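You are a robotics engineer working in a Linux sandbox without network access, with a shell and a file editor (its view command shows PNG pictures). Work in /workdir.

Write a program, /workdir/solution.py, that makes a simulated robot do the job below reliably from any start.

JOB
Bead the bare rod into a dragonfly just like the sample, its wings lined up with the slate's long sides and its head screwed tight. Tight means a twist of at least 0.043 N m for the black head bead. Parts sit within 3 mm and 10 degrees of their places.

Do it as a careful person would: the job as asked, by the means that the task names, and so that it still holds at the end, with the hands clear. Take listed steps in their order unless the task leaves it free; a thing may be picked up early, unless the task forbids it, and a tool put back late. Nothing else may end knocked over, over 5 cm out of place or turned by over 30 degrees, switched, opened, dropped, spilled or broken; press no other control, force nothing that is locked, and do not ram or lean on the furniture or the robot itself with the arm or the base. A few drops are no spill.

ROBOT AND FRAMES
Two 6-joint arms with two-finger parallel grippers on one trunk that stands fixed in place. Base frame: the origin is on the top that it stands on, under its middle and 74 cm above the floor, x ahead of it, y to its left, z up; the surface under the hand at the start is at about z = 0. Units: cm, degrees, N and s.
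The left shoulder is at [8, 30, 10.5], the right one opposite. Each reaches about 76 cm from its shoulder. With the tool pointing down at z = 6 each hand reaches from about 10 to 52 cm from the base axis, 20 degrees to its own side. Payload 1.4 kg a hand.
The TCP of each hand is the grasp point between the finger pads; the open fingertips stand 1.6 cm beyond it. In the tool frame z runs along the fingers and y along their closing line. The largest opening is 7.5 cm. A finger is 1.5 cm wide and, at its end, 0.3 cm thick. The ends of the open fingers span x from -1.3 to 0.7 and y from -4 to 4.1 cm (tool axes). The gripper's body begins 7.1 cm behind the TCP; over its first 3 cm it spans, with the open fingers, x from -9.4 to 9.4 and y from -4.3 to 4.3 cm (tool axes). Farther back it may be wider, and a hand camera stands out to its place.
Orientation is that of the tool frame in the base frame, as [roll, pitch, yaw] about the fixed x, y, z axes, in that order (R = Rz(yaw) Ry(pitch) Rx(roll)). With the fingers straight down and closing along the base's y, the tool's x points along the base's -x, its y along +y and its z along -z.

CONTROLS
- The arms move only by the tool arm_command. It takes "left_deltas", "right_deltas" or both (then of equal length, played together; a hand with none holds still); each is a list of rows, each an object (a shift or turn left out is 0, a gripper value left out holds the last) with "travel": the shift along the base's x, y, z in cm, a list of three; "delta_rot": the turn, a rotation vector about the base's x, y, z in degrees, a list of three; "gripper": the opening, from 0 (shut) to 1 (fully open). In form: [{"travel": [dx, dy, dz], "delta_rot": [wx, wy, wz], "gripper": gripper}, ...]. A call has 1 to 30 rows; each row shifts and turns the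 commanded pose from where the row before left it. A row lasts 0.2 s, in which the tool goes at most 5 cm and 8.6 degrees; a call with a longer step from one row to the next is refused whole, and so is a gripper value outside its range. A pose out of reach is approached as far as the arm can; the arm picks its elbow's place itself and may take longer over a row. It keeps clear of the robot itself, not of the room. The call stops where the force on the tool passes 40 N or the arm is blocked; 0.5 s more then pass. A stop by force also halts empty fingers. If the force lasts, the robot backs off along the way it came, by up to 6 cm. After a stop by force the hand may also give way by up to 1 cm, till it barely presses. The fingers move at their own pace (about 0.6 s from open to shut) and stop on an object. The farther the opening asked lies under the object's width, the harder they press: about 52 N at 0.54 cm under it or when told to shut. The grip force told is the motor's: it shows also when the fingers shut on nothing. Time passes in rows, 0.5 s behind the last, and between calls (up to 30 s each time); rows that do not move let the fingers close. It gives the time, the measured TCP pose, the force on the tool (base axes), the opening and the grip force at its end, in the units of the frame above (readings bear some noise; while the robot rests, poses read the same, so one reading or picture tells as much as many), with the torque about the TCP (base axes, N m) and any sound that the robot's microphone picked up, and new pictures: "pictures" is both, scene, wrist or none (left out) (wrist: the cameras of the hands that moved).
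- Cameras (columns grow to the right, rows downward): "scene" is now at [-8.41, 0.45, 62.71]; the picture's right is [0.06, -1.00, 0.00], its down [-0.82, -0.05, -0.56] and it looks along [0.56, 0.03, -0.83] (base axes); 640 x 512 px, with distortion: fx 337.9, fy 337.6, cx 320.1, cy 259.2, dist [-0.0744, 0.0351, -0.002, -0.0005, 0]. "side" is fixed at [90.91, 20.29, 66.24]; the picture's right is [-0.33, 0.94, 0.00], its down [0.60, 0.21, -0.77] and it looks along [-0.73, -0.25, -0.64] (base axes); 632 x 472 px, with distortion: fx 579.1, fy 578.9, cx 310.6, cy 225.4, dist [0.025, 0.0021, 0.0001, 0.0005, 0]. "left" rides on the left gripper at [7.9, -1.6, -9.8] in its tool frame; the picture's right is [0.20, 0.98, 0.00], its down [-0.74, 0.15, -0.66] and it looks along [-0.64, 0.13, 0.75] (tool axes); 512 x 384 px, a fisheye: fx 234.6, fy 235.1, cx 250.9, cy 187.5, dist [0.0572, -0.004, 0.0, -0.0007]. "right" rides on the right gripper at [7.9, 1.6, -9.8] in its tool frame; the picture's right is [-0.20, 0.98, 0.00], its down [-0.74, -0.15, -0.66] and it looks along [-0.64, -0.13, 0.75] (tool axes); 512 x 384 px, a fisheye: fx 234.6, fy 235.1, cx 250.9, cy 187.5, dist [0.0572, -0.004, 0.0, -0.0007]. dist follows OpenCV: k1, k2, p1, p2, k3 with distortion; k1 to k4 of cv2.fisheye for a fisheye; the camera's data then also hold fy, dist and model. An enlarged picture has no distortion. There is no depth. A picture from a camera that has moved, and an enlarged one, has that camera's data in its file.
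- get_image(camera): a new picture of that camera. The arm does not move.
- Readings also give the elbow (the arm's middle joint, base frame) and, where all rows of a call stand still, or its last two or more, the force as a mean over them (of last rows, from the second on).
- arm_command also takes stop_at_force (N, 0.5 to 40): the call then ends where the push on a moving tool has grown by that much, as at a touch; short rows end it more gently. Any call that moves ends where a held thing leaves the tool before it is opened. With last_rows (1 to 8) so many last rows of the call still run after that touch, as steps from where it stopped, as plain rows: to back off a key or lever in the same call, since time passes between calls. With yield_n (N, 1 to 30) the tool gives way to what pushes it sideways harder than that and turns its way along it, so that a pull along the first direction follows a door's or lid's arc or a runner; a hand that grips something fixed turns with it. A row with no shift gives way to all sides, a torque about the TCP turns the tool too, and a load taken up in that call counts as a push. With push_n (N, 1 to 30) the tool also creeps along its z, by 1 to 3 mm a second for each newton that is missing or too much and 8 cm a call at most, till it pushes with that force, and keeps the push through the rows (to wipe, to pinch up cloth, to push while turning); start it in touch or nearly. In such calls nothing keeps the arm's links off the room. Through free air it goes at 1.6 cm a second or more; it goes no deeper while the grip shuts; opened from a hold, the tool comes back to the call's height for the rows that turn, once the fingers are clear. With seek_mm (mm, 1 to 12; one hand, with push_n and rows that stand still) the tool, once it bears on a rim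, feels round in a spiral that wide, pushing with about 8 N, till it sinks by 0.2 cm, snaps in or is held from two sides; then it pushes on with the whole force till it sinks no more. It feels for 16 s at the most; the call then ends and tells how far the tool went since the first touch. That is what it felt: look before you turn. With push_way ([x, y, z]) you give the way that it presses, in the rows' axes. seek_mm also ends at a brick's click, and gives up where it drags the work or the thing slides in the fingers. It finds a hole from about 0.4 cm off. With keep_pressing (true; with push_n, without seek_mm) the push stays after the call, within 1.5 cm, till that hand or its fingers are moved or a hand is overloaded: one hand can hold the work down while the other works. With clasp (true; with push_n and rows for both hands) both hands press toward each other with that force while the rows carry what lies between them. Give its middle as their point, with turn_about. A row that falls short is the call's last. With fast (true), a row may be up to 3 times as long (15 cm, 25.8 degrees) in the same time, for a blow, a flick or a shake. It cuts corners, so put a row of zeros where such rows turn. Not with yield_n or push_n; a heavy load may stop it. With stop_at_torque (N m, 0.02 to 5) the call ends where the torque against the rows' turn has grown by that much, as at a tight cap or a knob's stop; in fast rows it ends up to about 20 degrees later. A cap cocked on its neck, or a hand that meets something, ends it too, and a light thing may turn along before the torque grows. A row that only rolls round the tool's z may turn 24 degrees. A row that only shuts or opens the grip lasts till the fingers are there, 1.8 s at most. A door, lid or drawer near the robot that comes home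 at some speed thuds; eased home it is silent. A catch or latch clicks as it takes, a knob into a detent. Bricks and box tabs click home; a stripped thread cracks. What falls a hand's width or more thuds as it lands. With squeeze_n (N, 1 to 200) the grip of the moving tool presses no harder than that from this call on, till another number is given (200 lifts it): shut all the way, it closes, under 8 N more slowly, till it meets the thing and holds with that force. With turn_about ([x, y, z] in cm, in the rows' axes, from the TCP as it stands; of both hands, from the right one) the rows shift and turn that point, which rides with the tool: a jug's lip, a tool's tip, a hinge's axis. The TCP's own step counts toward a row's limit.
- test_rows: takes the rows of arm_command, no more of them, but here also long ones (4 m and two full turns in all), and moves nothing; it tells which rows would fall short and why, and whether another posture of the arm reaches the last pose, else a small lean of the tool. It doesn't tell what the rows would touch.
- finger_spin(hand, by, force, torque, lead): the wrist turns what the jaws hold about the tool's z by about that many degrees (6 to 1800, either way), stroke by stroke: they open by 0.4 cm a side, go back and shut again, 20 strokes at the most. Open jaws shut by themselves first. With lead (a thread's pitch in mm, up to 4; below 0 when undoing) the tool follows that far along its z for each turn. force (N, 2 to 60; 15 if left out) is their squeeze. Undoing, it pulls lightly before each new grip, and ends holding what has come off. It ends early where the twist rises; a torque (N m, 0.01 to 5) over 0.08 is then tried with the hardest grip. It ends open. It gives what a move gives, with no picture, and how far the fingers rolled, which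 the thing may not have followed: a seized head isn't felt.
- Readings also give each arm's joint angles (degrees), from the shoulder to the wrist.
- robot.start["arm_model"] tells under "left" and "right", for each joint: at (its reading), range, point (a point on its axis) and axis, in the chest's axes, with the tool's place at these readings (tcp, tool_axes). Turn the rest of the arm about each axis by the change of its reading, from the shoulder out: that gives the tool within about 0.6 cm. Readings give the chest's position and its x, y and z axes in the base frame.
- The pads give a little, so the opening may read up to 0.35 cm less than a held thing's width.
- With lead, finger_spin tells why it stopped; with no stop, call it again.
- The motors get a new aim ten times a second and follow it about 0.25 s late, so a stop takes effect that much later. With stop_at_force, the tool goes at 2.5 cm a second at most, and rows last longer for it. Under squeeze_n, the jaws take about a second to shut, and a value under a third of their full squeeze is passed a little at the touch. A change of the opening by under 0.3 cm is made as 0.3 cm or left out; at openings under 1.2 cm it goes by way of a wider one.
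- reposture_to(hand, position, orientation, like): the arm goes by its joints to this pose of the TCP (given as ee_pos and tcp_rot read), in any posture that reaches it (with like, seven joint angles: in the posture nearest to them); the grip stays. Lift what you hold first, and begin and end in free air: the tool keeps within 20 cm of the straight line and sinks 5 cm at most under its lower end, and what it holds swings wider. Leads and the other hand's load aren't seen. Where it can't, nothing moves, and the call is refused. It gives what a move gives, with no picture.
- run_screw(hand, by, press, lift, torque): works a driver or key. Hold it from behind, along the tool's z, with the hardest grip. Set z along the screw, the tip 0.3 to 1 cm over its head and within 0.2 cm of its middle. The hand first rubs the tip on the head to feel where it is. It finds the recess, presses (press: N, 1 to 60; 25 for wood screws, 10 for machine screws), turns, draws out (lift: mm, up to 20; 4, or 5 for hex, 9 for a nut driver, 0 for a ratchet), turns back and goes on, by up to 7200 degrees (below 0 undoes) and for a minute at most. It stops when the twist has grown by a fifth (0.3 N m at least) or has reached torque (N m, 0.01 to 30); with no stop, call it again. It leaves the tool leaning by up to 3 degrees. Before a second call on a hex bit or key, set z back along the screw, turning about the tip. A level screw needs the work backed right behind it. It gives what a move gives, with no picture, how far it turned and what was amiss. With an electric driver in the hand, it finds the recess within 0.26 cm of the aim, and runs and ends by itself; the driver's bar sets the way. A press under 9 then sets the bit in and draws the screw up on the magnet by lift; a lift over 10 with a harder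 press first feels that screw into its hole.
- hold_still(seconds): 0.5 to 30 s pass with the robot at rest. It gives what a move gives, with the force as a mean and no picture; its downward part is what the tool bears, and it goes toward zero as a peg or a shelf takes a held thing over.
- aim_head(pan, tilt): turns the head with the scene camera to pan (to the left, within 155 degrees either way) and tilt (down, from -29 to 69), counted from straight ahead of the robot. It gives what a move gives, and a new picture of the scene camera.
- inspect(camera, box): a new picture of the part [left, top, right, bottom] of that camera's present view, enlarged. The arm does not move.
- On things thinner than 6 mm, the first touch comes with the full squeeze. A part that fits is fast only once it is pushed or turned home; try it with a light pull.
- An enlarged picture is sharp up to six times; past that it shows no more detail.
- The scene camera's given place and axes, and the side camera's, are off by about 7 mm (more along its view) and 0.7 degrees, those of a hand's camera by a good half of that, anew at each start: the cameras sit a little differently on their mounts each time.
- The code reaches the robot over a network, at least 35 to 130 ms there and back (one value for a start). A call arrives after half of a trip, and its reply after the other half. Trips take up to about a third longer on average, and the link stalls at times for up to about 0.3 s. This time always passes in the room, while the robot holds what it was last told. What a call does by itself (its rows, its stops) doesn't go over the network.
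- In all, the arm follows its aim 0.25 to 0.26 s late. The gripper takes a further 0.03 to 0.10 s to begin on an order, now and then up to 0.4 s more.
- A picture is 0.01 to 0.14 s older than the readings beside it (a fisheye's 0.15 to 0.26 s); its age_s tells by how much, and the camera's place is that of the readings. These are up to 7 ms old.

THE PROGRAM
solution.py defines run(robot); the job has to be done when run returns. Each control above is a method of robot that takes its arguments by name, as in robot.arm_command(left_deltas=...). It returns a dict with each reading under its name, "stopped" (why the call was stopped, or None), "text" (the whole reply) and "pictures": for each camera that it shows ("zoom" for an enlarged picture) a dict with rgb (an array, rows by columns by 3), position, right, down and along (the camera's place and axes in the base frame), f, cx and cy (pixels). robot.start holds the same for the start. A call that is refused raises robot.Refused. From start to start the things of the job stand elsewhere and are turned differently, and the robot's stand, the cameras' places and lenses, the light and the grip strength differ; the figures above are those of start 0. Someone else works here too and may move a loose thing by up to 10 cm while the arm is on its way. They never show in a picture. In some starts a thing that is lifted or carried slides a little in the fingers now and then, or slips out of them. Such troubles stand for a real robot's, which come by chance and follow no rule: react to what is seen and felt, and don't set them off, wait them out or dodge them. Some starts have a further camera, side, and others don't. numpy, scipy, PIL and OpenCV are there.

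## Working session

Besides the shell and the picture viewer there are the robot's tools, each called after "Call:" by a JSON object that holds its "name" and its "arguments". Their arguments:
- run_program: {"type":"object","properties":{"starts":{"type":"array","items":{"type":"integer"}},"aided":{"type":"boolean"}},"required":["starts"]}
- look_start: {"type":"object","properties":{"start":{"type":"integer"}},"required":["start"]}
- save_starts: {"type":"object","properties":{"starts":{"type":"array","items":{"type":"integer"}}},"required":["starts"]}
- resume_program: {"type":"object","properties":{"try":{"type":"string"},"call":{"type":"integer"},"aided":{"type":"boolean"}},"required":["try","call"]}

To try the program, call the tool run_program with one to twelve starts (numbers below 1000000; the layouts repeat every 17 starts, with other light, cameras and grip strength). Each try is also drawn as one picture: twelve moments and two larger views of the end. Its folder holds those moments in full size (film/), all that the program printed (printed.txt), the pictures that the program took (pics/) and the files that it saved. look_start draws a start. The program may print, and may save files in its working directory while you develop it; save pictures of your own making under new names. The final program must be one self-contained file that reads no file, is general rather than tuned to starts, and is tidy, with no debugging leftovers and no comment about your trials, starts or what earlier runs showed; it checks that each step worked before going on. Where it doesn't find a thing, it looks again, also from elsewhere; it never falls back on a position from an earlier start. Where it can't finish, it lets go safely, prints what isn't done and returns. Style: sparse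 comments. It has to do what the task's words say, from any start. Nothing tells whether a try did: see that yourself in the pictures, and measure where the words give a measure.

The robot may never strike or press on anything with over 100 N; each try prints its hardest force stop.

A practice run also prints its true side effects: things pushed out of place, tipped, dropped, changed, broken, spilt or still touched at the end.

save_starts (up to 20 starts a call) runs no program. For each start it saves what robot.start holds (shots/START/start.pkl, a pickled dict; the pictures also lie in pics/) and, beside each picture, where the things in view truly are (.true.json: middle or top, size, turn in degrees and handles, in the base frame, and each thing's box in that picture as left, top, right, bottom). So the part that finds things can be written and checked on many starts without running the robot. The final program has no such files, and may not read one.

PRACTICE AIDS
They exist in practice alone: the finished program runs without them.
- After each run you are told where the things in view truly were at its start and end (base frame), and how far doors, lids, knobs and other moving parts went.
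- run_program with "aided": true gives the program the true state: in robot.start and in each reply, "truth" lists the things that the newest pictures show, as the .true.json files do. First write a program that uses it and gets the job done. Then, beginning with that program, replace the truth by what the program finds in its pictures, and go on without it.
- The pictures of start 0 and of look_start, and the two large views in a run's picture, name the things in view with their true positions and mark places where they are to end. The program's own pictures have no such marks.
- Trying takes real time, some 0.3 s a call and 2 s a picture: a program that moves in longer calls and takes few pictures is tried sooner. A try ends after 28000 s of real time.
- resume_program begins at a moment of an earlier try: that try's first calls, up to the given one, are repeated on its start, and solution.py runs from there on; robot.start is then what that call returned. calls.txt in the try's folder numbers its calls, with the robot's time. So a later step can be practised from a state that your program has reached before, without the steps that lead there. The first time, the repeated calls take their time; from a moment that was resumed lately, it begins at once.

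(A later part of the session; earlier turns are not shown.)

```bash
cd /workdir && cat src/a_geom.py src/b_vision.py
```

```text
"""Threads beads and wings on the bare rod as on the sample, and screws the head on."""
from dataclasses import dataclass

import cv2
import numpy as np
from scipy.optimize import least_squares
from scipy.sparse.csgraph import dijkstra
from scipy.spatial.distance import cdist
from scipy.spatial.transform import Rotation

# ---------------------------------------------------------------- geometry (cm, degrees)

X, Y, Z = np.eye(3)
norm = np.linalg.norm


def unit(v):
    v = np.asarray(v, float)
    return v / (norm(v, axis=-1, keepdims=True) + 1e-12)


def turn(vector):
    return Rotation.from_rotvec(vector, degrees=True).as_matrix()


def turn_of(matrix):
    return Rotation.from_matrix(matrix).as_rotvec(degrees=True)


def turn_between(a, b):
    return turn(unit(np.cross(a, b)) * angle(a, b))


def angle(a, b):
    return np.degrees(np.arccos(np.clip(np.sum(unit(a) * unit(b), -1), -1, 1)))


def bearing(v):
    return np.degrees(np.arctan2(v[1], v[0]))


def heading(degrees):
    return turn(Z * degrees) @ X


def wrap(degrees, period=360):
    return (degrees + period / 2) % period - period / 2


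def attitude(azimuth, tilt, roll=0):
    """Tool axes for fingers that lean forward by tilt, toward azimuth."""
    return turn(Z * azimuth) @ turn(-Y * tilt) @ np.diag([-1., 1, -1]) @ turn(Z * roll)


@dataclass
class Pose:
    p: np.ndarray
    R: np.ndarray

    def __matmul__(self, other):
        return Pose(self.out(other.p), self.R @ other.R)

    def out(self, points):
        return np.asarray(points) @ self.R.T + self.p

    def into(self, points):
        return (np.asarray(points) - self.p) @ self.R

    def inverse(self):
        return Pose(-self.p @ self.R, self.R.T)

    def shifted(self, by):
        return Pose(self.p + by, self.R)

    def turned(self, R, about):
        return Pose(about + R @ (self.p - about), R @ self.R)


class Chain:
    """Kinematics of one arm, for many postures at once."""
    USED = [0, 1, 3, 4, 5, 6]

    def __init__(self, model, chest):
        self.at = np.array(model['at'])[self.USED]
        self.low, self.high = np.array(model['range'], float)[self.USED].T + [[3], [-3]]
        self.low[2] = 22
        self.points = chest.out(np.array(model['point'])[self.USED])
        self.axes = unit(np.array(model['axis'])[self.USED]) @ chest.R.T
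        self.skews = np.array([np.cross(np.eye(3), a) for a in self.axes])
        self.tool = chest @ Pose(np.array(model['tcp']), turn(turn_of(np.array(model['tool_axes']).T)))
        self.base = self.points[0]

    def forward(self, q):
        """Tool places, tool axes, joint places and joint axes."""
        a = np.radians(np.atleast_2d(q) - self.at)[:, :, None, None]
        steps = np.eye(3) + np.sin(a) * self.skews + (1 - np.cos(a)) * (self.skews @ self.skews)
        R, t = np.tile(np.eye(3), (len(a), 1, 1)), np.zeros((len(a), 3))
        joints, axes = [], []
        for i in range(6):
            joints.append(R @ self.points[i] + t)
            axes.append(R @ self.axes[i])
            R = R @ steps[:, i]
            t = joints[-1] - R @ self.points[i]
        return R @ self.tool.p + t, R @ self.tool.R, np.stack(joints, 1), np.stack(axes, 1)

    def pose(self, q):
        p, R, _, _ = self.forward(q)
        return Pose(p[0], R[0])

    def solve(self, poses, seed=None):
        """Joint angles for each pose, and whether they reach it."""
        goal_p, goal_R = np.array([g.p for g in poses]), np.array([g.R for g in poses])
        q = np.zeros((len(poses), 6)) + ([0, 35, 75, 40, 90, 0] if seed is None else seed)
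        if seed is None:
            wrists = goal_p + goal_R @ self.tool.into(self.points[5]) - self.base
            q[:, 0] = self.at[0] + self.axes[0, 2] * bearing(wrists.T)
        left, busy = np.zeros(len(q)), np.arange(len(q))
        for _ in range(30):
            p, R, joints, axes = self.forward(q[busy])
            error = np.hstack([goal_p[busy] - p, 20 * np.radians(turn_of(goal_R[busy] @ R.transpose(0, 2, 1)))])
            left[busy] = norm(error, axis=1)
            Jt = np.concatenate([np.cross(axes, p[:, None] - joints), 20 * axes], 2)
            step = np.degrees(np.linalg.solve(Jt @ Jt.transpose(0, 2, 1) + 0.2 * np.eye(6), Jt @ error[..., None]))[..., 0]
            step *= 20 / np.maximum(20, np.abs(step).max(1, keepdims=True))
            q[busy] = np.clip(q[busy] + step, self.low, self.high)
            busy = busy[left[busy] > 0.002]
            if not len(busy):
                break
        return q, left < 0.05

# ---------------------------------------------------------------- the things, and how to see them


@dataclass(eq=False)
class Shape:
    """A convex solid about its middle. Its colour is a hue with a spread, 'dark', 'pale' or 'cool'."""
    name: str
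    points: np.ndarray
    colour: object
    blades: tuple = ()

    def __post_init__(self):
        self.radius, self.height = self.points[:, 0].max(), np.ptp(self.points[:, 2])


def lathe(profile):
    radii, heights = np.array(profile).T
    rings = np.exp(2j * np.pi * np.arange(48) / 48) * radii[:, None]
    return np.c_[rings.real.ravel(), rings.imag.ravel(), np.repeat(heights, 48)]


def block(size):
    return (np.array(list(np.ndindex(2, 2, 2))) - 0.5) * size


def barrel(name, diameter, height, colour):
    r, h = diameter / 2, height / 2
    half = [(r - 0.02, 0.45 * h), (r - 0.07, h - 0.13), (r - 0.12, h - 0.04), (r - 0.2, h)]
    return Shape(name, lathe([(r, 0)] + half + [(a, -b) for a, b in half]), colour)


def wing_pair(name, colour, length, width, sweep):
    hub = barrel(name, 1.5, 1.2, colour)
    blade = lathe([(1, -0.08), (1, 0.08)])[:, [0, 2, 1]]
    blade[:, 2] *= width / 2 * (1 + 0.15 * blade[:, 0]) * (1 - 0.2 * blade[:, 0] ** 2)
    blade[:, 0] = np.interp(blade[:, 0], [-1, 1], [hub.radius, length])
    hub.blades = tuple(Shape('blade', blade @ turn(Y * sweep) * [side, 1, 1], colour) for side in (1, -1))
    return hub


def rod_shape(length):
    """The rod's free length, below its tip."""
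    return Shape('rod', lathe([(0.2, -length), (0.2, -0.18), (0.07, 0)]), (43, 11))


SHAPES = {s.name: s for s in (
    barrel('purple', 1.3, 1.6, (275, 22)), barrel('blue', 1.5, 1.4, (225, 16)), barrel('green', 1.5, 1.4, (118, 26)),
    barrel('orange', 1.7, 1.4, (23, 9)), barrel('gold', 1.8, 1.0, (44, 9)), barrel('teal', 2.2, 1.6, (176, 20)),
    barrel('red', 1.5, 1.4, (2, 9)), barrel('yellow', 1.5, 1.4, (44, 9)),
    wing_pair('pink', (335, 15), 5.5, 1.7, -13), wing_pair('white', 'pale', 6.55, 1.8, 9),
    Shape('head', lathe([(0.62, -1), (0.96, -0.78), (1.08, -0.3), (1.1, 0.05), (1.06, 0.4), (0.86, 0.83), (0.3, 1.02)]),
          'dark'))}
HEAD = SHAPES['head']
BELT_DOTS, BELT_RADIUS, BELT_HEIGHT = 22, 1.11, 0.05
BOARD_SIZE, SLATE_SIZE = np.array([62, 29, 1.0]), np.array([11, 8, 1.25])
SLATE_TOP, ROD_LENGTH, THREAD_LENGTH = 2.8, 15.2, 0.6
FELT = Shape('felt', block([60.4, 27.4, 0]), 'cool')
SLATE = Shape('slate', block(SLATE_SIZE) - Z * SLATE_SIZE / 2, 'cool')
BOARD = Shape('board', block(BOARD_SIZE) - Z * BOARD_SIZE / 2, None)
PIN, POST = barrel('pin', 0.4, 0.6, None), barrel('post', 1.5, 1.8, None)


def axes_along(axis):
    return turn_between(Z, axis + 1e-9 * X)


class View:
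    """A picture with its camera: pose.R holds the right, down and forward axes."""

    def __init__(self, picture, pose=None):
        self.rgb = np.asarray(picture['rgb'], np.float32) / 255
        self.pose = pose or camera_pose(picture)
        self.f = np.array([picture['f'], picture.get('fy', picture['f'])])
        self.centre = np.array([picture['cx'], picture['cy']], float)
        self.model, self.dist = picture.get('model'), picture.get('dist')
        self.size = np.array(self.rgb.shape[1::-1])
        smooth = cv2.GaussianBlur(self.rgb, (0, 0), 0.9)
        self.hsv = cv2.cvtColor(smooth, cv2.COLOR_RGB2HSV)
        self.lab = cv2.cvtColor(smooth, cv2.COLOR_RGB2Lab) * np.float32([0.7, 1, 1])
        self.likenesses = {}

    def pixels(self, points):
        local = self.pose.into(points)
        flat, k = local[..., :2] / np.maximum(local[..., 2:], 1e-3), self.dist
        r = norm(flat, axis=-1, keepdims=True) + 1e-9
        if self.model == 'fisheye':
            a = np.arctan(r)
            flat = flat / r * a * np.polyval([*k[::-1], 1], a * a)
        elif self.model:
            flat = flat * np.polyval([k[4], k[1], k[0], 1], np.minimum(r * r, 2))
        return flat * self.f + self.centre

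    def on_level(self, pixels, z):
        """Where the rays through pixels of an enlarged picture reach the height z."""
        flat = (np.asarray(pixels) - self.centre) / self.f
        rays = flat @ self.pose.R.T[:2] + self.pose.R[:, 2]
        return self.pose.p + rays * (z - self.pose.p[2]) / rays[..., 2:]

    def around(self, point, reach):
        """The part of an enlarged picture within reach of a point."""
        half = reach * self.scale_at(point)
        low = np.clip(self.pixels(point) - half, 0, self.size - 8).astype(int)
        cx, cy = self.centre - low
        rgb = self.rgb[low[1]:low[1] + int(2 * half), low[0]:low[0] + int(2 * half)]
        return View({'rgb': rgb * 255, 'f': self.f[0], 'cx': cx, 'cy': cy}, self.pose)

    def scale_at(self, point):
        return self.f[0] / self.pose.into(point)[2]

    def likeness(self, shape):
        """How well each pixel fits the shape's colour, from 0 to 1."""
        if shape.colour not in self.likenesses:
            hue, saturation, value = self.hsv.transpose(2, 0, 1)
            if shape.colour == 'dark':
                fit = np.clip(1.4 - value / 0.45, 0, 1) * np.clip(1.5 - saturation * value / 0.12, 0, 1)
            elif shape.colour == 'pale':
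                fit = np.clip(1.2 - saturation / 0.4, 0, 1) * np.clip(value / 0.15 - 1, 0, 1)
            elif shape.colour == 'cool':
                fit = cv2.blur(np.log((self.rgb[..., 2] + 0.05) / (self.rgb[..., 0] + 0.05)), (3, 3))
            else:
                fit = saturation * np.exp(-0.5 * np.square((wrap(hue - shape.colour[0]) / shape.colour[1]) ** 2))
                fit *= np.clip(saturation * value / 0.03 - 0.4, 0, 1)
            self.likenesses[shape.colour] = fit.astype(np.float32)
        return self.likenesses[shape.colour]


def camera_pose(picture):
    axes = np.array([picture[k] for k in ('right', 'down', 'along')]).T
    return Pose(np.array(picture['position'], float), turn(turn_of(axes)))


def sample(image, pixels):
    pixels = np.asarray(pixels, np.float32)
    return cv2.remap(image, pixels[..., 0], pixels[..., 1], cv2.INTER_LINEAR, borderMode=cv2.BORDER_REPLICATE)


def outline(view, shape, pose, hidden=None, count=72):
    """Points on the shape's silhouette, with their outward normals in the picture."""
    points = pose.out(shape.points)
    pixels = view.pixels(points)
    hull = cv2.convexHull(pixels.astype(np.float32), returnPoints=False)[:, 0]
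    hull = np.r_[hull, hull[0]]
    sides = np.diff(pixels[hull], axis=0)
    lengths = norm(sides, axis=1)
    if shape.name == 'rod':
        low = shape.points[hull, 2] < -0.3
        lengths = lengths * np.where(low[1:] & low[:-1], 0, np.where(low[1:] | low[:-1], 1, 1 + 1.5 * shape.height))
    ends = np.r_[0, np.cumsum(lengths + 1e-9)]
    where = np.interp((np.arange(count) + 0.5) / count * ends[-1], ends, np.arange(len(hull)))
    i, share = where.astype(int), where[:, None] % 1
    spots = points[hull[i]] * (1 - share) + points[hull[i + 1]] * share
    normals = unit(sides[i, ::-1] * [1, -1])
    seen = np.ones(count, bool) if hidden is None else ~hidden(spots - pose.p)
    return (spots[seen], normals[seen]) if seen.sum() > 12 else (spots, normals)


def strength(gradient):
    return gradient / (gradient + 1.5)


def search(view, shape, guess, reach, hidden=None, depths=(1,), count=2):
    """The best few places for the shape within reach of the guess, across the line of sight."""
    shrink = min(1, 22 / view.scale_at(guess.p) * (2 if shape.name == 'rod' else 1))
    lab, colour = (cv2.resize(a, None, fx=shrink, fy=shrink, interpolation=cv2.INTER_AREA)
                   for a in (view.lab, view.likeness(shape)))
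    lab = cv2.GaussianBlur(lab, (0, 0), 0.7)
    gx, gy = cv2.Sobel(lab, -1, 1, 0) / 8, cv2.Sobel(lab, -1, 0, 1) / 8
    slopes = [norm(gx * float(np.cos(a)) + gy * float(np.sin(a)), axis=2) for a in np.arange(8) * np.pi / 8]
    edges = [strength(np.maximum(slopes[k] - slopes[k - 4], 0)) for k in range(8)]
    half = int(reach * view.scale_at(guess.p) * shrink) + 2
    grid = np.dstack(np.meshgrid(*[np.arange(-half, half + 1, dtype=np.float32)] * 2))

    def window(image, pixel):
        shift = np.float32([[1, 0, pixel[0] - half], [0, 1, pixel[1] - half]])
        return cv2.warpAffine(image, shift, grid.shape[:2], flags=cv2.INTER_LINEAR | cv2.WARP_INVERSE_MAP)

    poses = [Pose(view.pose.p + (guess.p - view.pose.p) * depth, guess.R) for depth in depths]
    scores = []
    for pose in poses:
        spots, normals = outline(view, shape, pose, hidden, 48)
        pixels = (view.pixels(spots) + 0.5) * shrink - 0.5
        total = sum(window(edges[round(bearing(n) / 22.5) % 8], p) + window(colour, p - 2 * n)
                    - 0.7 * window(colour, p + 2 * n) for p, n in zip(pixels, normals))
        scores.append(total / len(spots) - 0.12 * (norm(grid, axis=2) / half) ** 2)
    scores, found = np.array(scores), []
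    for _ in range(count):
        k, row, column = np.unravel_index(scores.argmax(), scores.shape)
        offset = grid[row, column]
        found.append(poses[k].shifted(view.pose.R[:, :2] @ offset / shrink / view.scale_at(poses[k].p)))
        scores[:, norm(grid - offset, axis=2) < 5] = -9
    return found


def find_edges(view, shape, pixels, normals, span):
    """For each silhouette pixel: how far out the likeliest edge lies, and how clear it is."""
    steps = np.arange(-span - 3, span + 3.1, 0.5)
    line = pixels[:, None] + normals[:, None] * steps[:, None]
    side = normals[:, None, ::-1] * [1.5, -1.5]
    lab, colour = (sum(sample(a, line + k * side) for k in (-1, 0, 1)) / 3 for a in (view.lab, view.likeness(shape)))
    slope = norm(lab[:, 7:-5] - lab[:, 5:-7], axis=2)
    fall = colour[:, :-12] - colour[:, 12:]
    gate = np.clip(0.6 + 2 * fall, 0.1, 1) if shape.colour in ('dark', 'pale') else np.clip(0.12 + 3 * fall, 0.02, 1)
    steps = steps[6:-6]
    best = (np.sqrt(slope) * gate * np.exp(-0.4 * (steps / span) ** 2)).argmax(1)
    rows = np.arange(len(best))
    return steps[best], strength(slope[rows, best]) * gate[rows, best] * (np.abs(steps[best]) < span)


def refine(view, shape, start, prior, depth_spread, lean_spread, hidden=None, slack=0.06):
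    """Fits the silhouette to the picture's edges. Gives the pose and the share of it that they confirm."""
    sight = unit(prior.p - view.pose.p)
    pull = np.zeros((4, 6))
    pull[0, :3], pull[1:, 3:] = sight / depth_spread, np.eye(3) / np.radians(lean_spread)
    pose, rough = start, max(2.0, round(slack * view.scale_at(start.p)))
    for span in (1.5 * rough, rough, rough, 3, 2.5, 2.5):
        spots, normals = outline(view, shape, pose, hidden)
        pixels = view.pixels(spots)
        gaps, clarity = find_edges(view, shape, pixels, normals, span)
        by_shift = np.stack([np.sum((view.pixels(spots + 0.01 * e) - pixels) * normals, 1) for e in (X, Y, Z)], 1) * 100
        J = np.hstack([by_shift, np.cross(spots - pose.p, by_shift)])
        astray = pull @ np.r_[prior.p - pose.p, np.radians(turn_of(prior.R @ pose.R.T))]
        step = np.zeros(6)
        for width in (span, span / 2, span / 3):
            weight = 0.6 * np.sqrt(clarity) / (1 + ((gaps - J @ step) / width) ** 2)
            step = np.linalg.lstsq(np.vstack([J * weight[:, None], pull]), np.r_[gaps * weight, astray], rcond=None)[0]
        pose = Pose(pose.p + step[:3], turn(np.degrees(step[3:])) @ pose.R)
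    return pose, np.mean(clarity * np.exp(-((gaps - J @ step) / 1.6) ** 2))


def tint(view, shape, pose, hidden=None):
    """The mean colour likeness inside the silhouette."""
    spots, normals = outline(view, shape, pose, hidden)
    inward = normals[:, None] * np.array([[0.2], [0.4], [0.6]]) * min(shape.radius, 0.6) * view.scale_at(pose.p)
    return float(sample(view.likeness(shape), view.pixels(spots)[:, None] - inward).mean())


def on_belt(angles, heights=0):
    ring = BELT_RADIUS * np.exp(1j * np.radians(angles))
    return np.stack(np.broadcast_arrays(ring.real, ring.imag, BELT_HEIGHT + heights), -1)


def fit_belt(view, start, prior, depth_spread, lean_spread):
    """The head's pose from its belt of gold dots, with a dot on its x axis, and the number of dots that fit."""
    pitch, pose, sight = 360 / BELT_DOTS, start, unit(start.p - view.pose.p)
    for _ in range(2):
        angles = bearing(pose.into(view.pose.p)) + np.arange(-68, 68.1, 0.5)
        heights = np.arange(-0.45, 0.45, 0.01)
        pixels = view.pixels(pose.out(on_belt(angles, heights[:, None])))
        strip = sample(view.lab[..., 2], pixels)
        peaks = cv2.GaussianBlur(strip, (0, 0), 6, sigmaY=8) - cv2.GaussianBlur(strip, (0, 0), 16, sigmaY=8)
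        tops = (peaks == cv2.dilate(peaks, np.ones((181, 41)))) & (peaks > max(0.5, 0.25 * peaks.max()))
        tops[:, :18] = tops[:, -18:] = False
        rows, columns = np.nonzero(tops)
        if len(rows) < 4:
            return start, 0
        beat = np.exp(2j * np.pi * angles[columns] / pitch - ((angles[columns] - angles.mean()) / 30) ** 2)
        phase = np.angle(beat.sum()) / 2 / np.pi * pitch
        dots = on_belt(np.round((angles[columns] - phase) / pitch) * pitch)
        base, scale = pose @ Pose(0 * Z, turn(Z * phase)), view.scale_at(pose.p)

        def moved(x):
            return Pose(base.p + x[:3], turn(x[3:]) @ base.R)

        def misfit(x):
            trial = moved(x)
            return np.r_[(view.pixels(trial.out(dots)) - pixels[rows, columns]).ravel() / scale / 0.012,
                         np.cross(trial.p - start.p, sight) / 0.04, (trial.p - prior.p) @ sight / depth_spread,
                         np.cross(trial.R[:, 2], prior.R[:, 2]) / np.radians(lean_spread)]

        fit = least_squares(misfit, np.zeros(6), loss='cauchy', f_scale=2, x_scale=[1, 1, 1, 50, 50, 50])
        pose, count = moved(fit.x), int(np.sum(norm(fit.fun[:2 * len(dots)].reshape(-1, 2), axis=1) < 3))
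    return (pose, count) if count >= 4 else (start, 0)


def locate(view, shape, guess, reach, depth_spread, lean_spread, hidden=None):
    """The shape's pose near the guess, and a score from 0 to 1."""
    span = depth_spread / norm(guess.p - view.pose.p)
    depths = 1 + 0.05 * np.arange(-round(span / 0.035), round(span / 0.035) + 1) if shape.name != 'rod' else (1,)
    fits = []
    for start in search(view, shape, guess, reach, hidden, depths):
        pose, score = refine(view, shape, start, guess, depth_spread, lean_spread, hidden)
        score *= min(1, tint(view, shape, pose, hidden) / 0.3)
        if shape is HEAD and view.scale_at(pose.p) > 40:
            pose, dots = fit_belt(view, pose, guess, depth_spread, lean_spread)
            score += 0.04 * dots
        fits.append((pose, score))
    return max(fits, key=lambda fit: fit[1])


def hole_contrast(view, shape, pose):
    """How much darker the middle of the end that faces the camera is than the ring around it."""
    eye = unit(pose.into(view.pose.p))
    end = np.sign(eye[2]) * shape.height / 2
    inner, outer = (sample(view.hsv[..., 2], view.pixels(pose.out(lathe([(r, end)])))[None]) for r in (0.1, 0.45))
    return (1 - np.median(inner) / (np.median(outer) + 0.01)) * min(1, abs(eye[2]) / 0.35)


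def belt_contrast(view, pose):
    angles = bearing(pose.into(view.pose.p)) + np.arange(-70, 70, 2.0)
    rows = sample(view.lab[..., 2], view.pixels(pose.out(on_belt(angles, np.array([[-0.3], [0], [0.3]])))))
    return np.clip(np.clip(rows[1] - np.maximum(rows[0], rows[2]), -15, 15).mean() / 8, 0, 1)


def agreement(view, shape, pose):
    """How well edges and colours bear the silhouette out just where it is."""
    spots, normals = outline(view, shape, pose, count=48)
    pixels, step = view.pixels(spots)[None], max(1, view.scale_at(pose.p) / 25)

    def change(image, way):
        return sample(image, pixels + step * way)[0] - sample(image, pixels - step * way)[0]

    slope = norm(change(view.lab, normals), axis=1) - norm(change(view.lab, normals[:, ::-1] * [1, -1]), axis=1)
    return np.mean(strength(np.maximum(slope, 0) / 2) - change(view.likeness(shape), 2 * normals))


def wing_direction(view, shape, hub, yaws=np.arange(-90, 90, 1.5)):
    """The hub's pose, turned about its axis until the blades fit, and how well they do."""
    poses = [hub @ Pose(0 * Z, turn(Z * yaw)) for yaw in yaws]
    scores = [np.mean([agreement(view, blade, pose) for blade in shape.blades]) for pose in poses]
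    return poses[np.argmax(scores)], max(scores) - np.median(scores)


def rivals(shape):
    return [other for other in SHAPES.values() if other.colour == shape.colour]


def identify(view, shape, expected, reach, depth_spread, lean_spread):
    """The pose of a loose bead that may stand, lean or lie, and its score."""
    axes = [Z] + [heading(a) for a in range(0, 180, 30)] + [unit(heading(a) + 1.3 * Z) for a in range(0, 360, 90)]
    fits = []
    for guess in [expected] + [Pose(expected.p, axes_along(axis)) for axis in axes if angle(axis, expected.R[:, 2]) > 10]:
        start = search(view, shape, guess, reach, count=1)[0]
        pose, score = refine(view, shape, start, guess, depth_spread, lean_spread if guess is expected else 10)
        marks = belt_contrast(view, pose) if shape is HEAD else hole_contrast(view, shape, pose)
        score = (score + 0.4 * marks) * min(1, tint(view, shape, pose) / 0.3)
        fits.append((pose, score + (0.12 if guess is expected else -0.08 * (0.3 < abs(pose.R[2, 2]) < 0.97))))
    return max(fits, key=lambda fit: fit[1])


def at_rest(pose):
    """The pose with its axis set exactly upright or level, where it nearly is."""
    axis = pose.R[:, 2]
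    for exact in (Z, -Z, unit(axis * [1, 1, 0])):
        if angle(axis, exact) < 18:
            return pose.turned(turn_between(axis, exact), pose.p)
    return pose
```

```bash
cd /workdir && cat src/c_arm.py src/d_survey.py
```

```text
# ---------------------------------------------------------------- one arm

FULL_OPENING = 7.5
CORNER = np.array([0.7, 0, 1.6])  # the fingertips' lowest edge when the tool leans forward
FINGER_OUTLINE = np.array([[-0.7, 0, 0], [0, 0, 0], [0, 0.11, 0], [0, 0.16, 0.06], [0, 0.24, 0.07], [0, 0.31, 0.02],
                           [0, 0.36, -0.12]])
STICTION = np.array([[-0.42, -1.52, -0.75, -1.0, -0.72, -0.7], [0.42, 1.1, 0.7, 0.8, 0.72, 0.7]])
NUDGE_SCATTER = np.array([0.1, 0.22, 0.45, 0.22, 0.12, 0.15])


class Setback(Exception):
    """A step didn't work; it takes a fresh look before going on."""


class Arm:
    def __init__(self, robot, name):
        self.robot, self.name, self.side = robot, name, 1 if name == 'left' else -1
        start = robot.start
        chest = Pose(np.array(start['chest position']), np.array(start['chest axes']).T)
        self.chain = Chain(start['arm_model'][name], chest)
        self.lean = np.eye(3)  # true tool axes in the axes that the motors tell
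        self.lean_spread = np.eye(3) * 4.0 ** 2
        self.read(start)
        self.aim, self.aim_doubt = self.q.copy(), np.full(6, 0.3)  # the posture last commanded, as far as known
        self.lens = View(start['pictures'][name])
        self.mount = self.told.inverse() @ self.lens.pose
        self.load = None  # the part in the jaws, posed in the tool's frame
        self.rod_offset = np.zeros(3)  # from where the head camera sees the rod to where this hand does

    def read(self, reply):
        def value(key):
            return np.array(reply[f'{self.name}_{key}'])

        self.told = Pose(value('ee_pos'), Rotation.from_euler('xyz', value('tcp_rot'), degrees=True).as_matrix())
        self.q = value('joint angles')[Chain.USED]
        self.width = float(value('width'))
        self.force, self.torque = value('wrist_force'), value('wrist_torque')

    @property
    def tool(self):
        return Pose(self.told.p, self.told.R @ self.lean)

    def solve(self, poses, seed=None):
        return self.chain.solve([Pose(g.p, g.R @ self.lean.T) for g in poses], seed)

    def bearing_of(self, point):
        return bearing(point - self.chain.base)

    def distance_of(self, point):
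        return norm((point - self.chain.base)[..., :2], axis=-1)

    def learn_vertical(self, seen, spread, sight=None):
        """Corrects the tool's axes by a direction that is truly upright; with sight, only about that line."""
        axes = np.array([X, Y] if sight is None else [unit(sight * [1, 1, 0])])
        H = axes @ self.tool.R
        self.lean_spread += np.eye(3) * 0.3 ** 2
        gain = self.lean_spread @ H.T @ np.linalg.inv(H @ self.lean_spread @ H.T + np.eye(len(H)) * spread ** 2)
        self.lean = self.lean @ turn(gain @ axes @ turn_of(turn_between(seen, Z)))
        self.lean_spread -= gain @ H @ self.lean_spread

    def play(self, postures, opening=None, **options):
        """Commands the postures, one to a row. False where a torque stop ended it."""
        postures = np.array(postures)
        for first in range(0, len(postures), 30):
            part = postures[first:first + 30]
            p, R, _, _ = self.chain.forward(np.vstack([self.aim, part]))
            turns = turn_of(R[1:] @ R[:-1].transpose(0, 2, 1))
            rows = [{'travel': a.tolist(), 'delta_rot': b.tolist()} for a, b in zip(np.diff(p, axis=0), turns)]
            if opening is not None:
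                rows[0]['gripper'] = float(np.clip(opening / FULL_OPENING, 0, 1))
            reply = self.robot.arm_command(**{f'{self.name}_deltas': rows}, **options)
            self.read(reply)
            stopped = reply['stopped'] or 'out of reach' * ('out of reach' in reply['text'])
            self.aim = self.q.copy() if stopped else part[-1]
            self.aim_doubt += bool(stopped)
            if 'torque grew' in stopped:
                return False
            if stopped:
                raise Setback(f'the {self.name} arm was held up: {stopped}')
        return True

    def follow(self, path, speed=3.5, **options):
        """Goes through the postures at speed (cm a row), leading each joint by its friction."""
        path = np.vstack([self.q, path])
        fine = np.vstack([np.linspace(a, b, 12, endpoint=False) for a, b in zip(path, path[1:])] + [path[-1:]])
        p, R, _, _ = self.chain.forward(fine)
        turns = norm(turn_of(R[1:] @ R[:-1].transpose(0, 2, 1)), axis=1)
        clock = np.r_[0, np.cumsum(np.maximum(norm(np.diff(p, axis=0), axis=1) / speed, turns / 5) + 1e-6)]
        count = int(np.ceil(clock[-1])) + 2
        pace = np.minimum(1, np.minimum(np.arange(count) + 1, count - np.arange(count)) / 3)
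        ticks = np.cumsum(pace) / pace.sum() * clock[-1]
        rows = np.stack([np.interp(ticks, clock, column) for column in fine.T], 1)
        way = np.clip(np.diff(np.vstack([self.q, rows]), axis=0) / pace[:, None] * pace.sum() / 0.4, -1, 1)
        led = rows + np.abs(way) * np.where(way < 0, *STICTION)
        arrived = self.play(self.short_steps([*led, led[-1], led[-1], rows[-1]]), **options)
        self.correct_aim(arrived & (np.abs(way[-1]) == 1))
        return arrived

    def correct_aim(self, moved):
        """Commands are relative, so where the joints come to rest shows how the true aim differs."""
        gain = moved * self.aim_doubt / (self.aim_doubt + 0.15)
        self.aim = self.aim + gain * np.clip(self.q - self.aim, -2.5, 2.5)
        self.aim_doubt = self.aim_doubt * (1 - gain) + 0.001

    def short_steps(self, postures):
        p, R, _, _ = self.chain.forward(np.vstack([self.aim, postures]))
        sizes = np.maximum(norm(np.diff(p, axis=0), axis=1) / 4.7,
                           norm(turn_of(R[1:] @ R[:-1].transpose(0, 2, 1)), axis=1) / 8.2)
        return np.vstack([np.linspace(a, b, int(size) + 2)[1:] for a, b, size in zip([self.aim, *postures], postures, sizes)])

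    def glide(self, goal, speed=1.5, **options):
        """Goes in a straight line, as far as the arm reaches."""
        start = self.tool
        twist = turn_of(goal.R @ start.R.T)
        shares = np.linspace(0, 1, int(norm(goal.p - start.p) / 2 + norm(twist) / 8) + 2)[1:]
        path, _ = self.solve([Pose(start.p + s * (goal.p - start.p), turn(s * twist) @ start.R) for s in shares], self.q)
        self.follow(path, speed, **options)

    def nudge(self, change, boost):
        goal = self.q + change
        led = goal + np.abs(np.sign(change)) * np.where(change < 0, *STICTION) * (1 + boost)
        self.play(self.short_steps([led, led, led, goal]))

    def sink(self, depth, boost=0):
        """Lowers the hand by the shoulder alone, which keeps it from straying sideways."""
        self.nudge(np.eye(6)[1] * -depth / self.jacobian(self.tool.p)[2, 1], boost)

    def jacobian(self, point):
        """Shift of the point and turn of the tool for one degree of each joint."""
        _, _, joints, axes = self.chain.forward(self.q)
        return np.hstack([np.radians(np.cross(axes[0], point - joints[0])), axes[0]]).T

    def settle(self, goal, across=0.1, height=0.15, lean=2.0, tries=8, point=CORNER):
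        """Nudges few joints at a time, while friction holds the others, until the point is in its place."""
        weight = 1 / np.array([across, across, height, lean, lean, lean])
        boost = np.zeros(6)
        for attempt in range(tries + 1):
            tool = self.tool
            error = np.r_[goal.out(point) - tool.out(point), turn_of(goal.R @ tool.R.T)] * weight
            if max(norm(error[:2]), abs(error[2]), norm(error[3:])) < 1:
                return True
            if attempt == tries:
                return False
            J = self.jacobian(tool.out(point)) * weight[:, None]
            choices = []
            for code in range(1, 64):
                used = (code >> np.arange(6)) % 2 > 0
                change = np.zeros(6)
                change[used] = np.linalg.solve(J[:, used].T @ J[:, used] + 0.02 * np.eye(used.sum()), J[:, used].T @ error)
                scatter = np.sum((J[:, used] * NUDGE_SCATTER[used]) ** 2)
                choices.append((np.sum((error - J @ change) ** 2) + 0.4 * scatter + 0.05 * used.sum(), code, change))
            change, before = min(choices)[2], self.q
            change = np.clip(self.q + change, self.chain.low - 2, self.chain.high + 1) - self.q
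            self.nudge(change, boost)
            self.correct_aim(change != 0)
            moved = (self.q - before) * np.sign(change)
            boost += 0.2 * (np.abs(change) > 0.02) * (moved < 0.4 * np.abs(change)) - 0.15 * (moved > np.abs(change) + 0.25)

    def grip(self, opening, squeeze=200):
        self.play([self.aim] * 2, opening, squeeze_n=squeeze)

    def look(self, point, zoom=6):
        self.lens.pose = self.tool @ self.mount
        return enlarge(self.robot, self.name, self.lens, point, np.array([512, 512]) / zoom)

    def cover(self, middle, camera):
        """Tells which points, given from the middle of a thing in the jaws, the fingers hide from the camera."""
        tool, half = self.tool, self.width / 2
        eye = tool.into(camera)

        def hidden(offsets):
            points = middle + offsets @ tool.R
            covered = (offsets[:, 2] > 0.3) & (half < 1.25)  # between closed fingers the top is in deep shade
            for y in (-half - 0.4, -half, half, half + 0.4):
                share = (y - points[:, 1]) / (eye[1] - points[:, 1] + 1e-9)
                x, _, z = (points + share[:, None] * (eye - points) - CORNER).T
                covered |= (share > 0) & (x < 0.1) & (z < 0.1) & (x > 1.1 * z - 1.3)
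            return covered

        return hidden

    def calibrate(self):
        """Finds the camera's place on the hand from the two fingertips."""
        tips, found = [CORNER + side * self.width / 2 * Y for side in (-1, 1)], []
        for tip in tips:
            view = self.look(self.tool.out(tip))
            view.pose = self.mount
            found.append((view, find_fingertip(view, tip)))
        if any(pixel is None for _, pixel in found):
            return False

        def moved(x):
            return Pose(self.mount.p + x[:3], turn(x[3:]) @ self.mount.R)

        def misfit(x):
            for view, _ in found:
                view.pose = moved(x)
            return np.concatenate([view.pixels(tip) - pixel for tip, (view, pixel) in zip(tips, found)] + [x / 0.4])

        x = least_squares(misfit, np.zeros(6)).x
        if norm(x[:3]) > 2.3 or norm(x[3:]) > 2.5:
            return False
        self.mount = moved(x)
        return True


def enlarge(robot, camera, lens, point, size):
    size = np.minimum(size, lens.size)
    middle = np.clip(lens.pixels(point), size / 2, lens.size - size / 2)
    box = np.r_[middle - size / 2, middle + size / 2].round().astype(int).tolist()
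    return View(robot.inspect(camera=camera, box=box)['pictures']['zoom'], lens.pose)


def find_fingertip(view, tip):
    """The pixel where the pad's edge meets the end of the dark finger."""
    side = np.sign(tip[1])
    corners = view.pixels(tip + FINGER_OUTLINE * [1, side, 1])
    value, origin = view.hsv[..., 2] * 70, view.pixels(tip)
    gx, gy = cv2.Sobel(value, -1, 1, 0) / 8, cv2.Sobel(value, -1, 0, 1) / 8
    grid = np.dstack(np.meshgrid(*[np.arange(-180, 181)] * 2))
    votes = []
    for a, b in zip(corners, corners[1:]):
        normal = side * unit(b - a)[::-1] * [1, -1]
        rise = strength(np.maximum(gx * normal[0] + gy * normal[1], 0)).astype(np.float32)
        votes += [sample(rise, grid + pixel) for pixel in np.linspace(a, b, int(norm(b - a) ** 0.6) + 2)[1:-1]]
    votes = np.mean(votes, 0)
    return origin + grid.reshape(-1, 2)[votes.argmax()] if votes.max() > 0.3 else None
# ---------------------------------------------------------------- the table as the head camera sees it


def mosaic(robot, lens, half_width, f=1550):
    """One sharp picture of the table, pieced together from enlarged ones."""
    local = lens.pose.into([[x, y, 0] for x in (1, 84) for y in (-half_width, half_width)] + [[64, 0, 21]])
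    flat = local[:, :2] / local[:, 2:] * f
    low, size = flat.min(0), np.ptp(flat, axis=0).astype(int)
    canvas = np.zeros((size[1], size[0], 3), np.float32)
    columns, rows = np.ceil(size / (0.92 * lens.size)).astype(int)
    for cell in np.ndindex(columns, rows):
        middle = low + (np.array(cell) + 0.5) * size / [columns, rows]
        tile = enlarge(robot, 'scene', lens, lens.pose.out([*middle, f]), lens.size * lens.f / f)
        scale = f / tile.f
        cv2.warpAffine(tile.rgb * 255, np.c_[np.diag(scale), -low - scale * tile.centre], tuple(size), canvas,
                       borderMode=cv2.BORDER_TRANSPARENT)
    return View({'rgb': canvas, 'f': f, 'cx': -low[0], 'cy': -low[1]}, lens.pose)


@dataclass(eq=False)
class Part:
    shape: Shape
    pose: Pose  # z runs through the hole, x along the wings
    score: float = 1.0


def rectangles(view, z, size):
    """Level poses of the patches of that size, at height z, that are cooler in colour than what lies around."""
    step, corner = 0.2, np.array([-4, -46, z])
    grid = corner + np.dstack(np.meshgrid(*[np.arange(0, 92, step)] * 2, 0))
    plan = sample(cv2.blur(view.likeness(FELT), (5, 5)), view.pixels(grid))
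    plan = cv2.morphologyEx(plan, cv2.MORPH_CLOSE, np.ones((5, 5)))
    plan = cv2.morphologyEx(plan, cv2.MORPH_OPEN, cv2.getStructuringElement(cv2.MORPH_ELLIPSE, (11, 11)))
    fits, found = [], []
    for threshold in np.arange(*np.percentile(plan, [5, 100]), 0.02):
        for contour in cv2.findContours(np.uint8(plan > threshold), cv2.RETR_EXTERNAL, cv2.CHAIN_APPROX_SIMPLE)[0]:
            middle, sides, yaw = cv2.minAreaRect(contour)
            misfit = norm(np.sort(sides)[::-1] * step / size[:2] - 1)
            misfit += 0.5 * (1 - cv2.contourArea(contour) / (np.prod(sides) + 1))
            fits.append((misfit, Pose(corner + np.r_[middle, 0] * step, turn(Z * (yaw + 90 * (sides[1] > sides[0]))))))
    for misfit, pose in sorted(fits, key=lambda fit: fit[0]):
        if misfit < 0.5 and all(norm(pose.p - other.p) > 0.9 * size[1] for other in found):
            found.append(pose)
    return found


def level(pose, z):
    return Pose(np.array([*pose.p[:2], z]), turn(Z * wrap(bearing(pose.R[:, 0]), 180)))


def find_board(view):
    """The board's pose. Since the board lies level, this also sets the camera's height and slant right."""
    for guess in rectangles(view, BOARD_SIZE[2], np.ptp(FELT.points, axis=0)):
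        rough, _ = refine(view, FELT, guess, guess, 2, 2, slack=0.6)
        board, score = refine(view, FELT, rough, guess, 2, 2, slack=0.2)
        if score > 0.15:
            slant = turn_between(board.R[:, 2], Z)
            board = board.turned(slant, view.pose.p)
            view.pose = view.pose.turned(slant, view.pose.p).shifted(Z * (BOARD_SIZE[2] - board.p[2]))
            return level(board, BOARD_SIZE[2])
    return None


def find_slates(view, board):
    """Poses of the tops of the bare stand and of the sample's, which bears a label."""
    found = []
    for guess in rectangles(view, SLATE_TOP - SLATE_SIZE[2] / 2, SLATE_SIZE + 0.8):
        pose = level(guess, SLATE_TOP)
        for slack in (0.6, 0.25):
            pose, score = refine(view, SLATE, pose, pose, 0.05, 1, slack=slack)
            pose = level(Pose(view.on_level(view.pixels(pose.p), SLATE_TOP), pose.R), SLATE_TOP)
        face = np.dstack(np.meshgrid(np.linspace(-4, 4, 17), [-3, -2.5, -2, 2, 2.5, 3], 0))
        values = sample(view.hsv[..., 2], view.pixels(pose.out(face)))
        if score > 0.25 and floor_under(board, pose.p):
            found.append((np.percentile(values, 85) / (np.percentile(values, 25) + 0.01), pose))
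    return [pose for _, pose in sorted(found[:2], key=lambda f: f[0])]


def floor_under(board, point):
    return BOARD_SIZE[2] * np.all(np.abs(board.into(point))[..., :2] < BOARD_SIZE[:2] / 2, axis=-1)


def stacked(slate, shapes):
    """The parts as they sit on a slate's rod."""
    tops = np.cumsum([s.height for s in shapes])
    return [Part(s, slate.shifted(Z * (top - s.height / 2))) for s, top in zip(shapes, tops)]


def blobs(view, shape, free):
    """Pixels that may be the middle of such a bead."""
    scale = view.f[0] / view.pose.p[2] * 0.8
    fit = view.likeness(shape)
    if shape.colour in ('dark', 'pale'):
        value = np.log(view.hsv[..., 2] + 0.1)
        filled = cv2.morphologyEx(value, cv2.MORPH_CLOSE, np.ones((int(0.8 * scale),) * 2))
        near, far = (cv2.blur(filled, (int(k * shape.radius * scale),) * 2) for k in (1.3, 4))
        hole = cv2.blur(filled - value, (int(0.4 * scale),) * 2)
        peaks = (far - near if shape is HEAD else (near - far) * hole) * cv2.blur(fit, (int(scale),) * 2) * free
        least = 0.05 if shape is HEAD else 0.02
    else:
        mask = (fit > (0.62 if 15 < shape.colour[0] < 60 else 0.3)) * free
        peaks, least = cv2.GaussianBlur(mask.astype(np.float32), (0, 0), 0.5 * scale), 0.1
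    rows, columns = np.nonzero((peaks > least) & (peaks == cv2.dilate(peaks, np.ones((int(2.2 * scale),) * 2))))
    return np.c_[columns, rows][np.argsort(-peaks[rows, columns])]


def find_parts(view, board, fixed, shapes):
    """Loose parts in the view; the silhouettes of the fixed ones are left out."""
    free = np.zeros(view.rgb.shape[:2], np.uint8)
    ground = view.on_level(np.dstack(np.meshgrid(*[np.arange(0, n, 4) for n in view.size])), 0)
    free |= cv2.resize(np.all(np.abs(ground[..., :2] - [43, 0]) < [40, 45], axis=2).astype(np.uint8), tuple(view.size))
    for part in fixed:
        for solid in (part.shape, *part.shape.blades):
            points = part.pose.out(solid.points)
            if view.pose.into(points)[:, 2].min() > 3:
                hull = cv2.convexHull(view.pixels(points).astype(np.int32))
                cv2.fillConvexPoly(free, hull, 0)
                cv2.polylines(free, [hull], True, 0, int(0.5 * view.scale_at(part.pose.p)) + 1)
    found = []
    for shape in shapes:
        for pixel in blobs(view, shape, free)[:25 if shape is HEAD else 8]:
            rest = 1.9 if shape.blades else shape.height / 2
            middle = view.on_level(pixel, floor_under(board, view.on_level(pixel, rest + 0.8)) + rest)
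            near = view.around(middle, 8 if shape.blades else 3)
            if shape.blades:
                pose, score = locate(near, shape, Pose(middle, np.eye(3)), 0.5, 0.3, 2)
                pose, blades = wing_direction(near, shape, pose)
                score = 0.5 * score + 0.3 * hole_contrast(near, shape, pose) + blades
            elif shape is HEAD and near.around(middle, 1.2).likeness(SHAPES['gold']).max() < 0.35:
                continue
            else:
                pose, score = identify(near, shape, Pose(middle, np.eye(3)), 0.6, 0.2, 2)
            found.append(Part(shape, at_rest(pose), score))
    return distinct(found)


def distinct(parts):
    kept = []
    for part in sorted(parts, key=lambda p: -p.score):
        single = part.shape is HEAD or part.shape.blades
        if part.score > 0.3 and all(norm(part.pose.p - k.pose.p) > 1.2 and not (single and k.shape is part.shape) for k in kept):
            kept.append(part)
    return kept


def find_pegs(view, board, parts):
    """The empty pins and posts that stand on the felt."""
    step, half = 0.1, FELT.points.max(0) - 1
    grid = board.out(np.dstack(np.meshgrid(np.arange(-half[0], half[0], step), np.arange(-half[1], half[1], step), 0.3)))
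    plan = sample(view.likeness(FELT), view.pixels(grid))
    _, _, boxes, middles = cv2.connectedComponentsWithStats(np.uint8(plan < np.median(plan) - 0.2))
    pegs = []
    for box, middle in zip(boxes[1:], middles[1:].astype(int)):
        shape, spot = PIN if box[2:4].min() * step < 0.8 else POST, grid[middle[1], middle[0]]
        spot = view.on_level(view.pixels(spot), BOARD_SIZE[2] + shape.height / 2)
        if box[4] > 3 and box[2:4].max() * step < 3.5 and all(norm((p.pose.p - spot)[:2]) > 0.9 for p in parts):
            pegs.append(Part(shape, Pose(spot, np.eye(3))))
    return pegs


def read_stack(view, slate):
    """The parts on a slate's rod from the foot up to the head, or None where they aren't clear."""
    ring = np.array([heading(bearing(view.pose.p - slate.p) + a) for a in np.linspace(-55, 55, 11)])
    notches, readings = round((ROD_LENGTH - THREAD_LENGTH) / 0.2), []
    for shift in np.arange(-0.3, 1, 0.15):
        best = {0: []}
        for notch in range(notches):
            for shape in [s for s in SHAPES.values() if s is not HEAD and notch in best]:
                heights = shift + 0.2 * notch + shape.height * np.linspace(0.15, 0.7, 5)
                colour = sample(view.likeness(shape), view.pixels(slate.p + shape.radius * ring + heights[:, None, None] * Z))
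                stack = best[notch] + [(shape, np.minimum(colour / (0.95 if shape.colour == 'pale' else 0.4), 1).mean())]
                top = notch + round(shape.height / 0.2)
                best[top] = max(stack, best.get(top, stack), key=stack_fit)
        readings.append(best[notches])
    stack = max(readings, key=stack_fit)
    return [shape for shape, _ in stack] + [HEAD] if min(fit for _, fit in stack) > 0.3 else None


def stack_fit(stack):
    return sum(shape.height * fit - 0.05 for shape, fit in stack)
```

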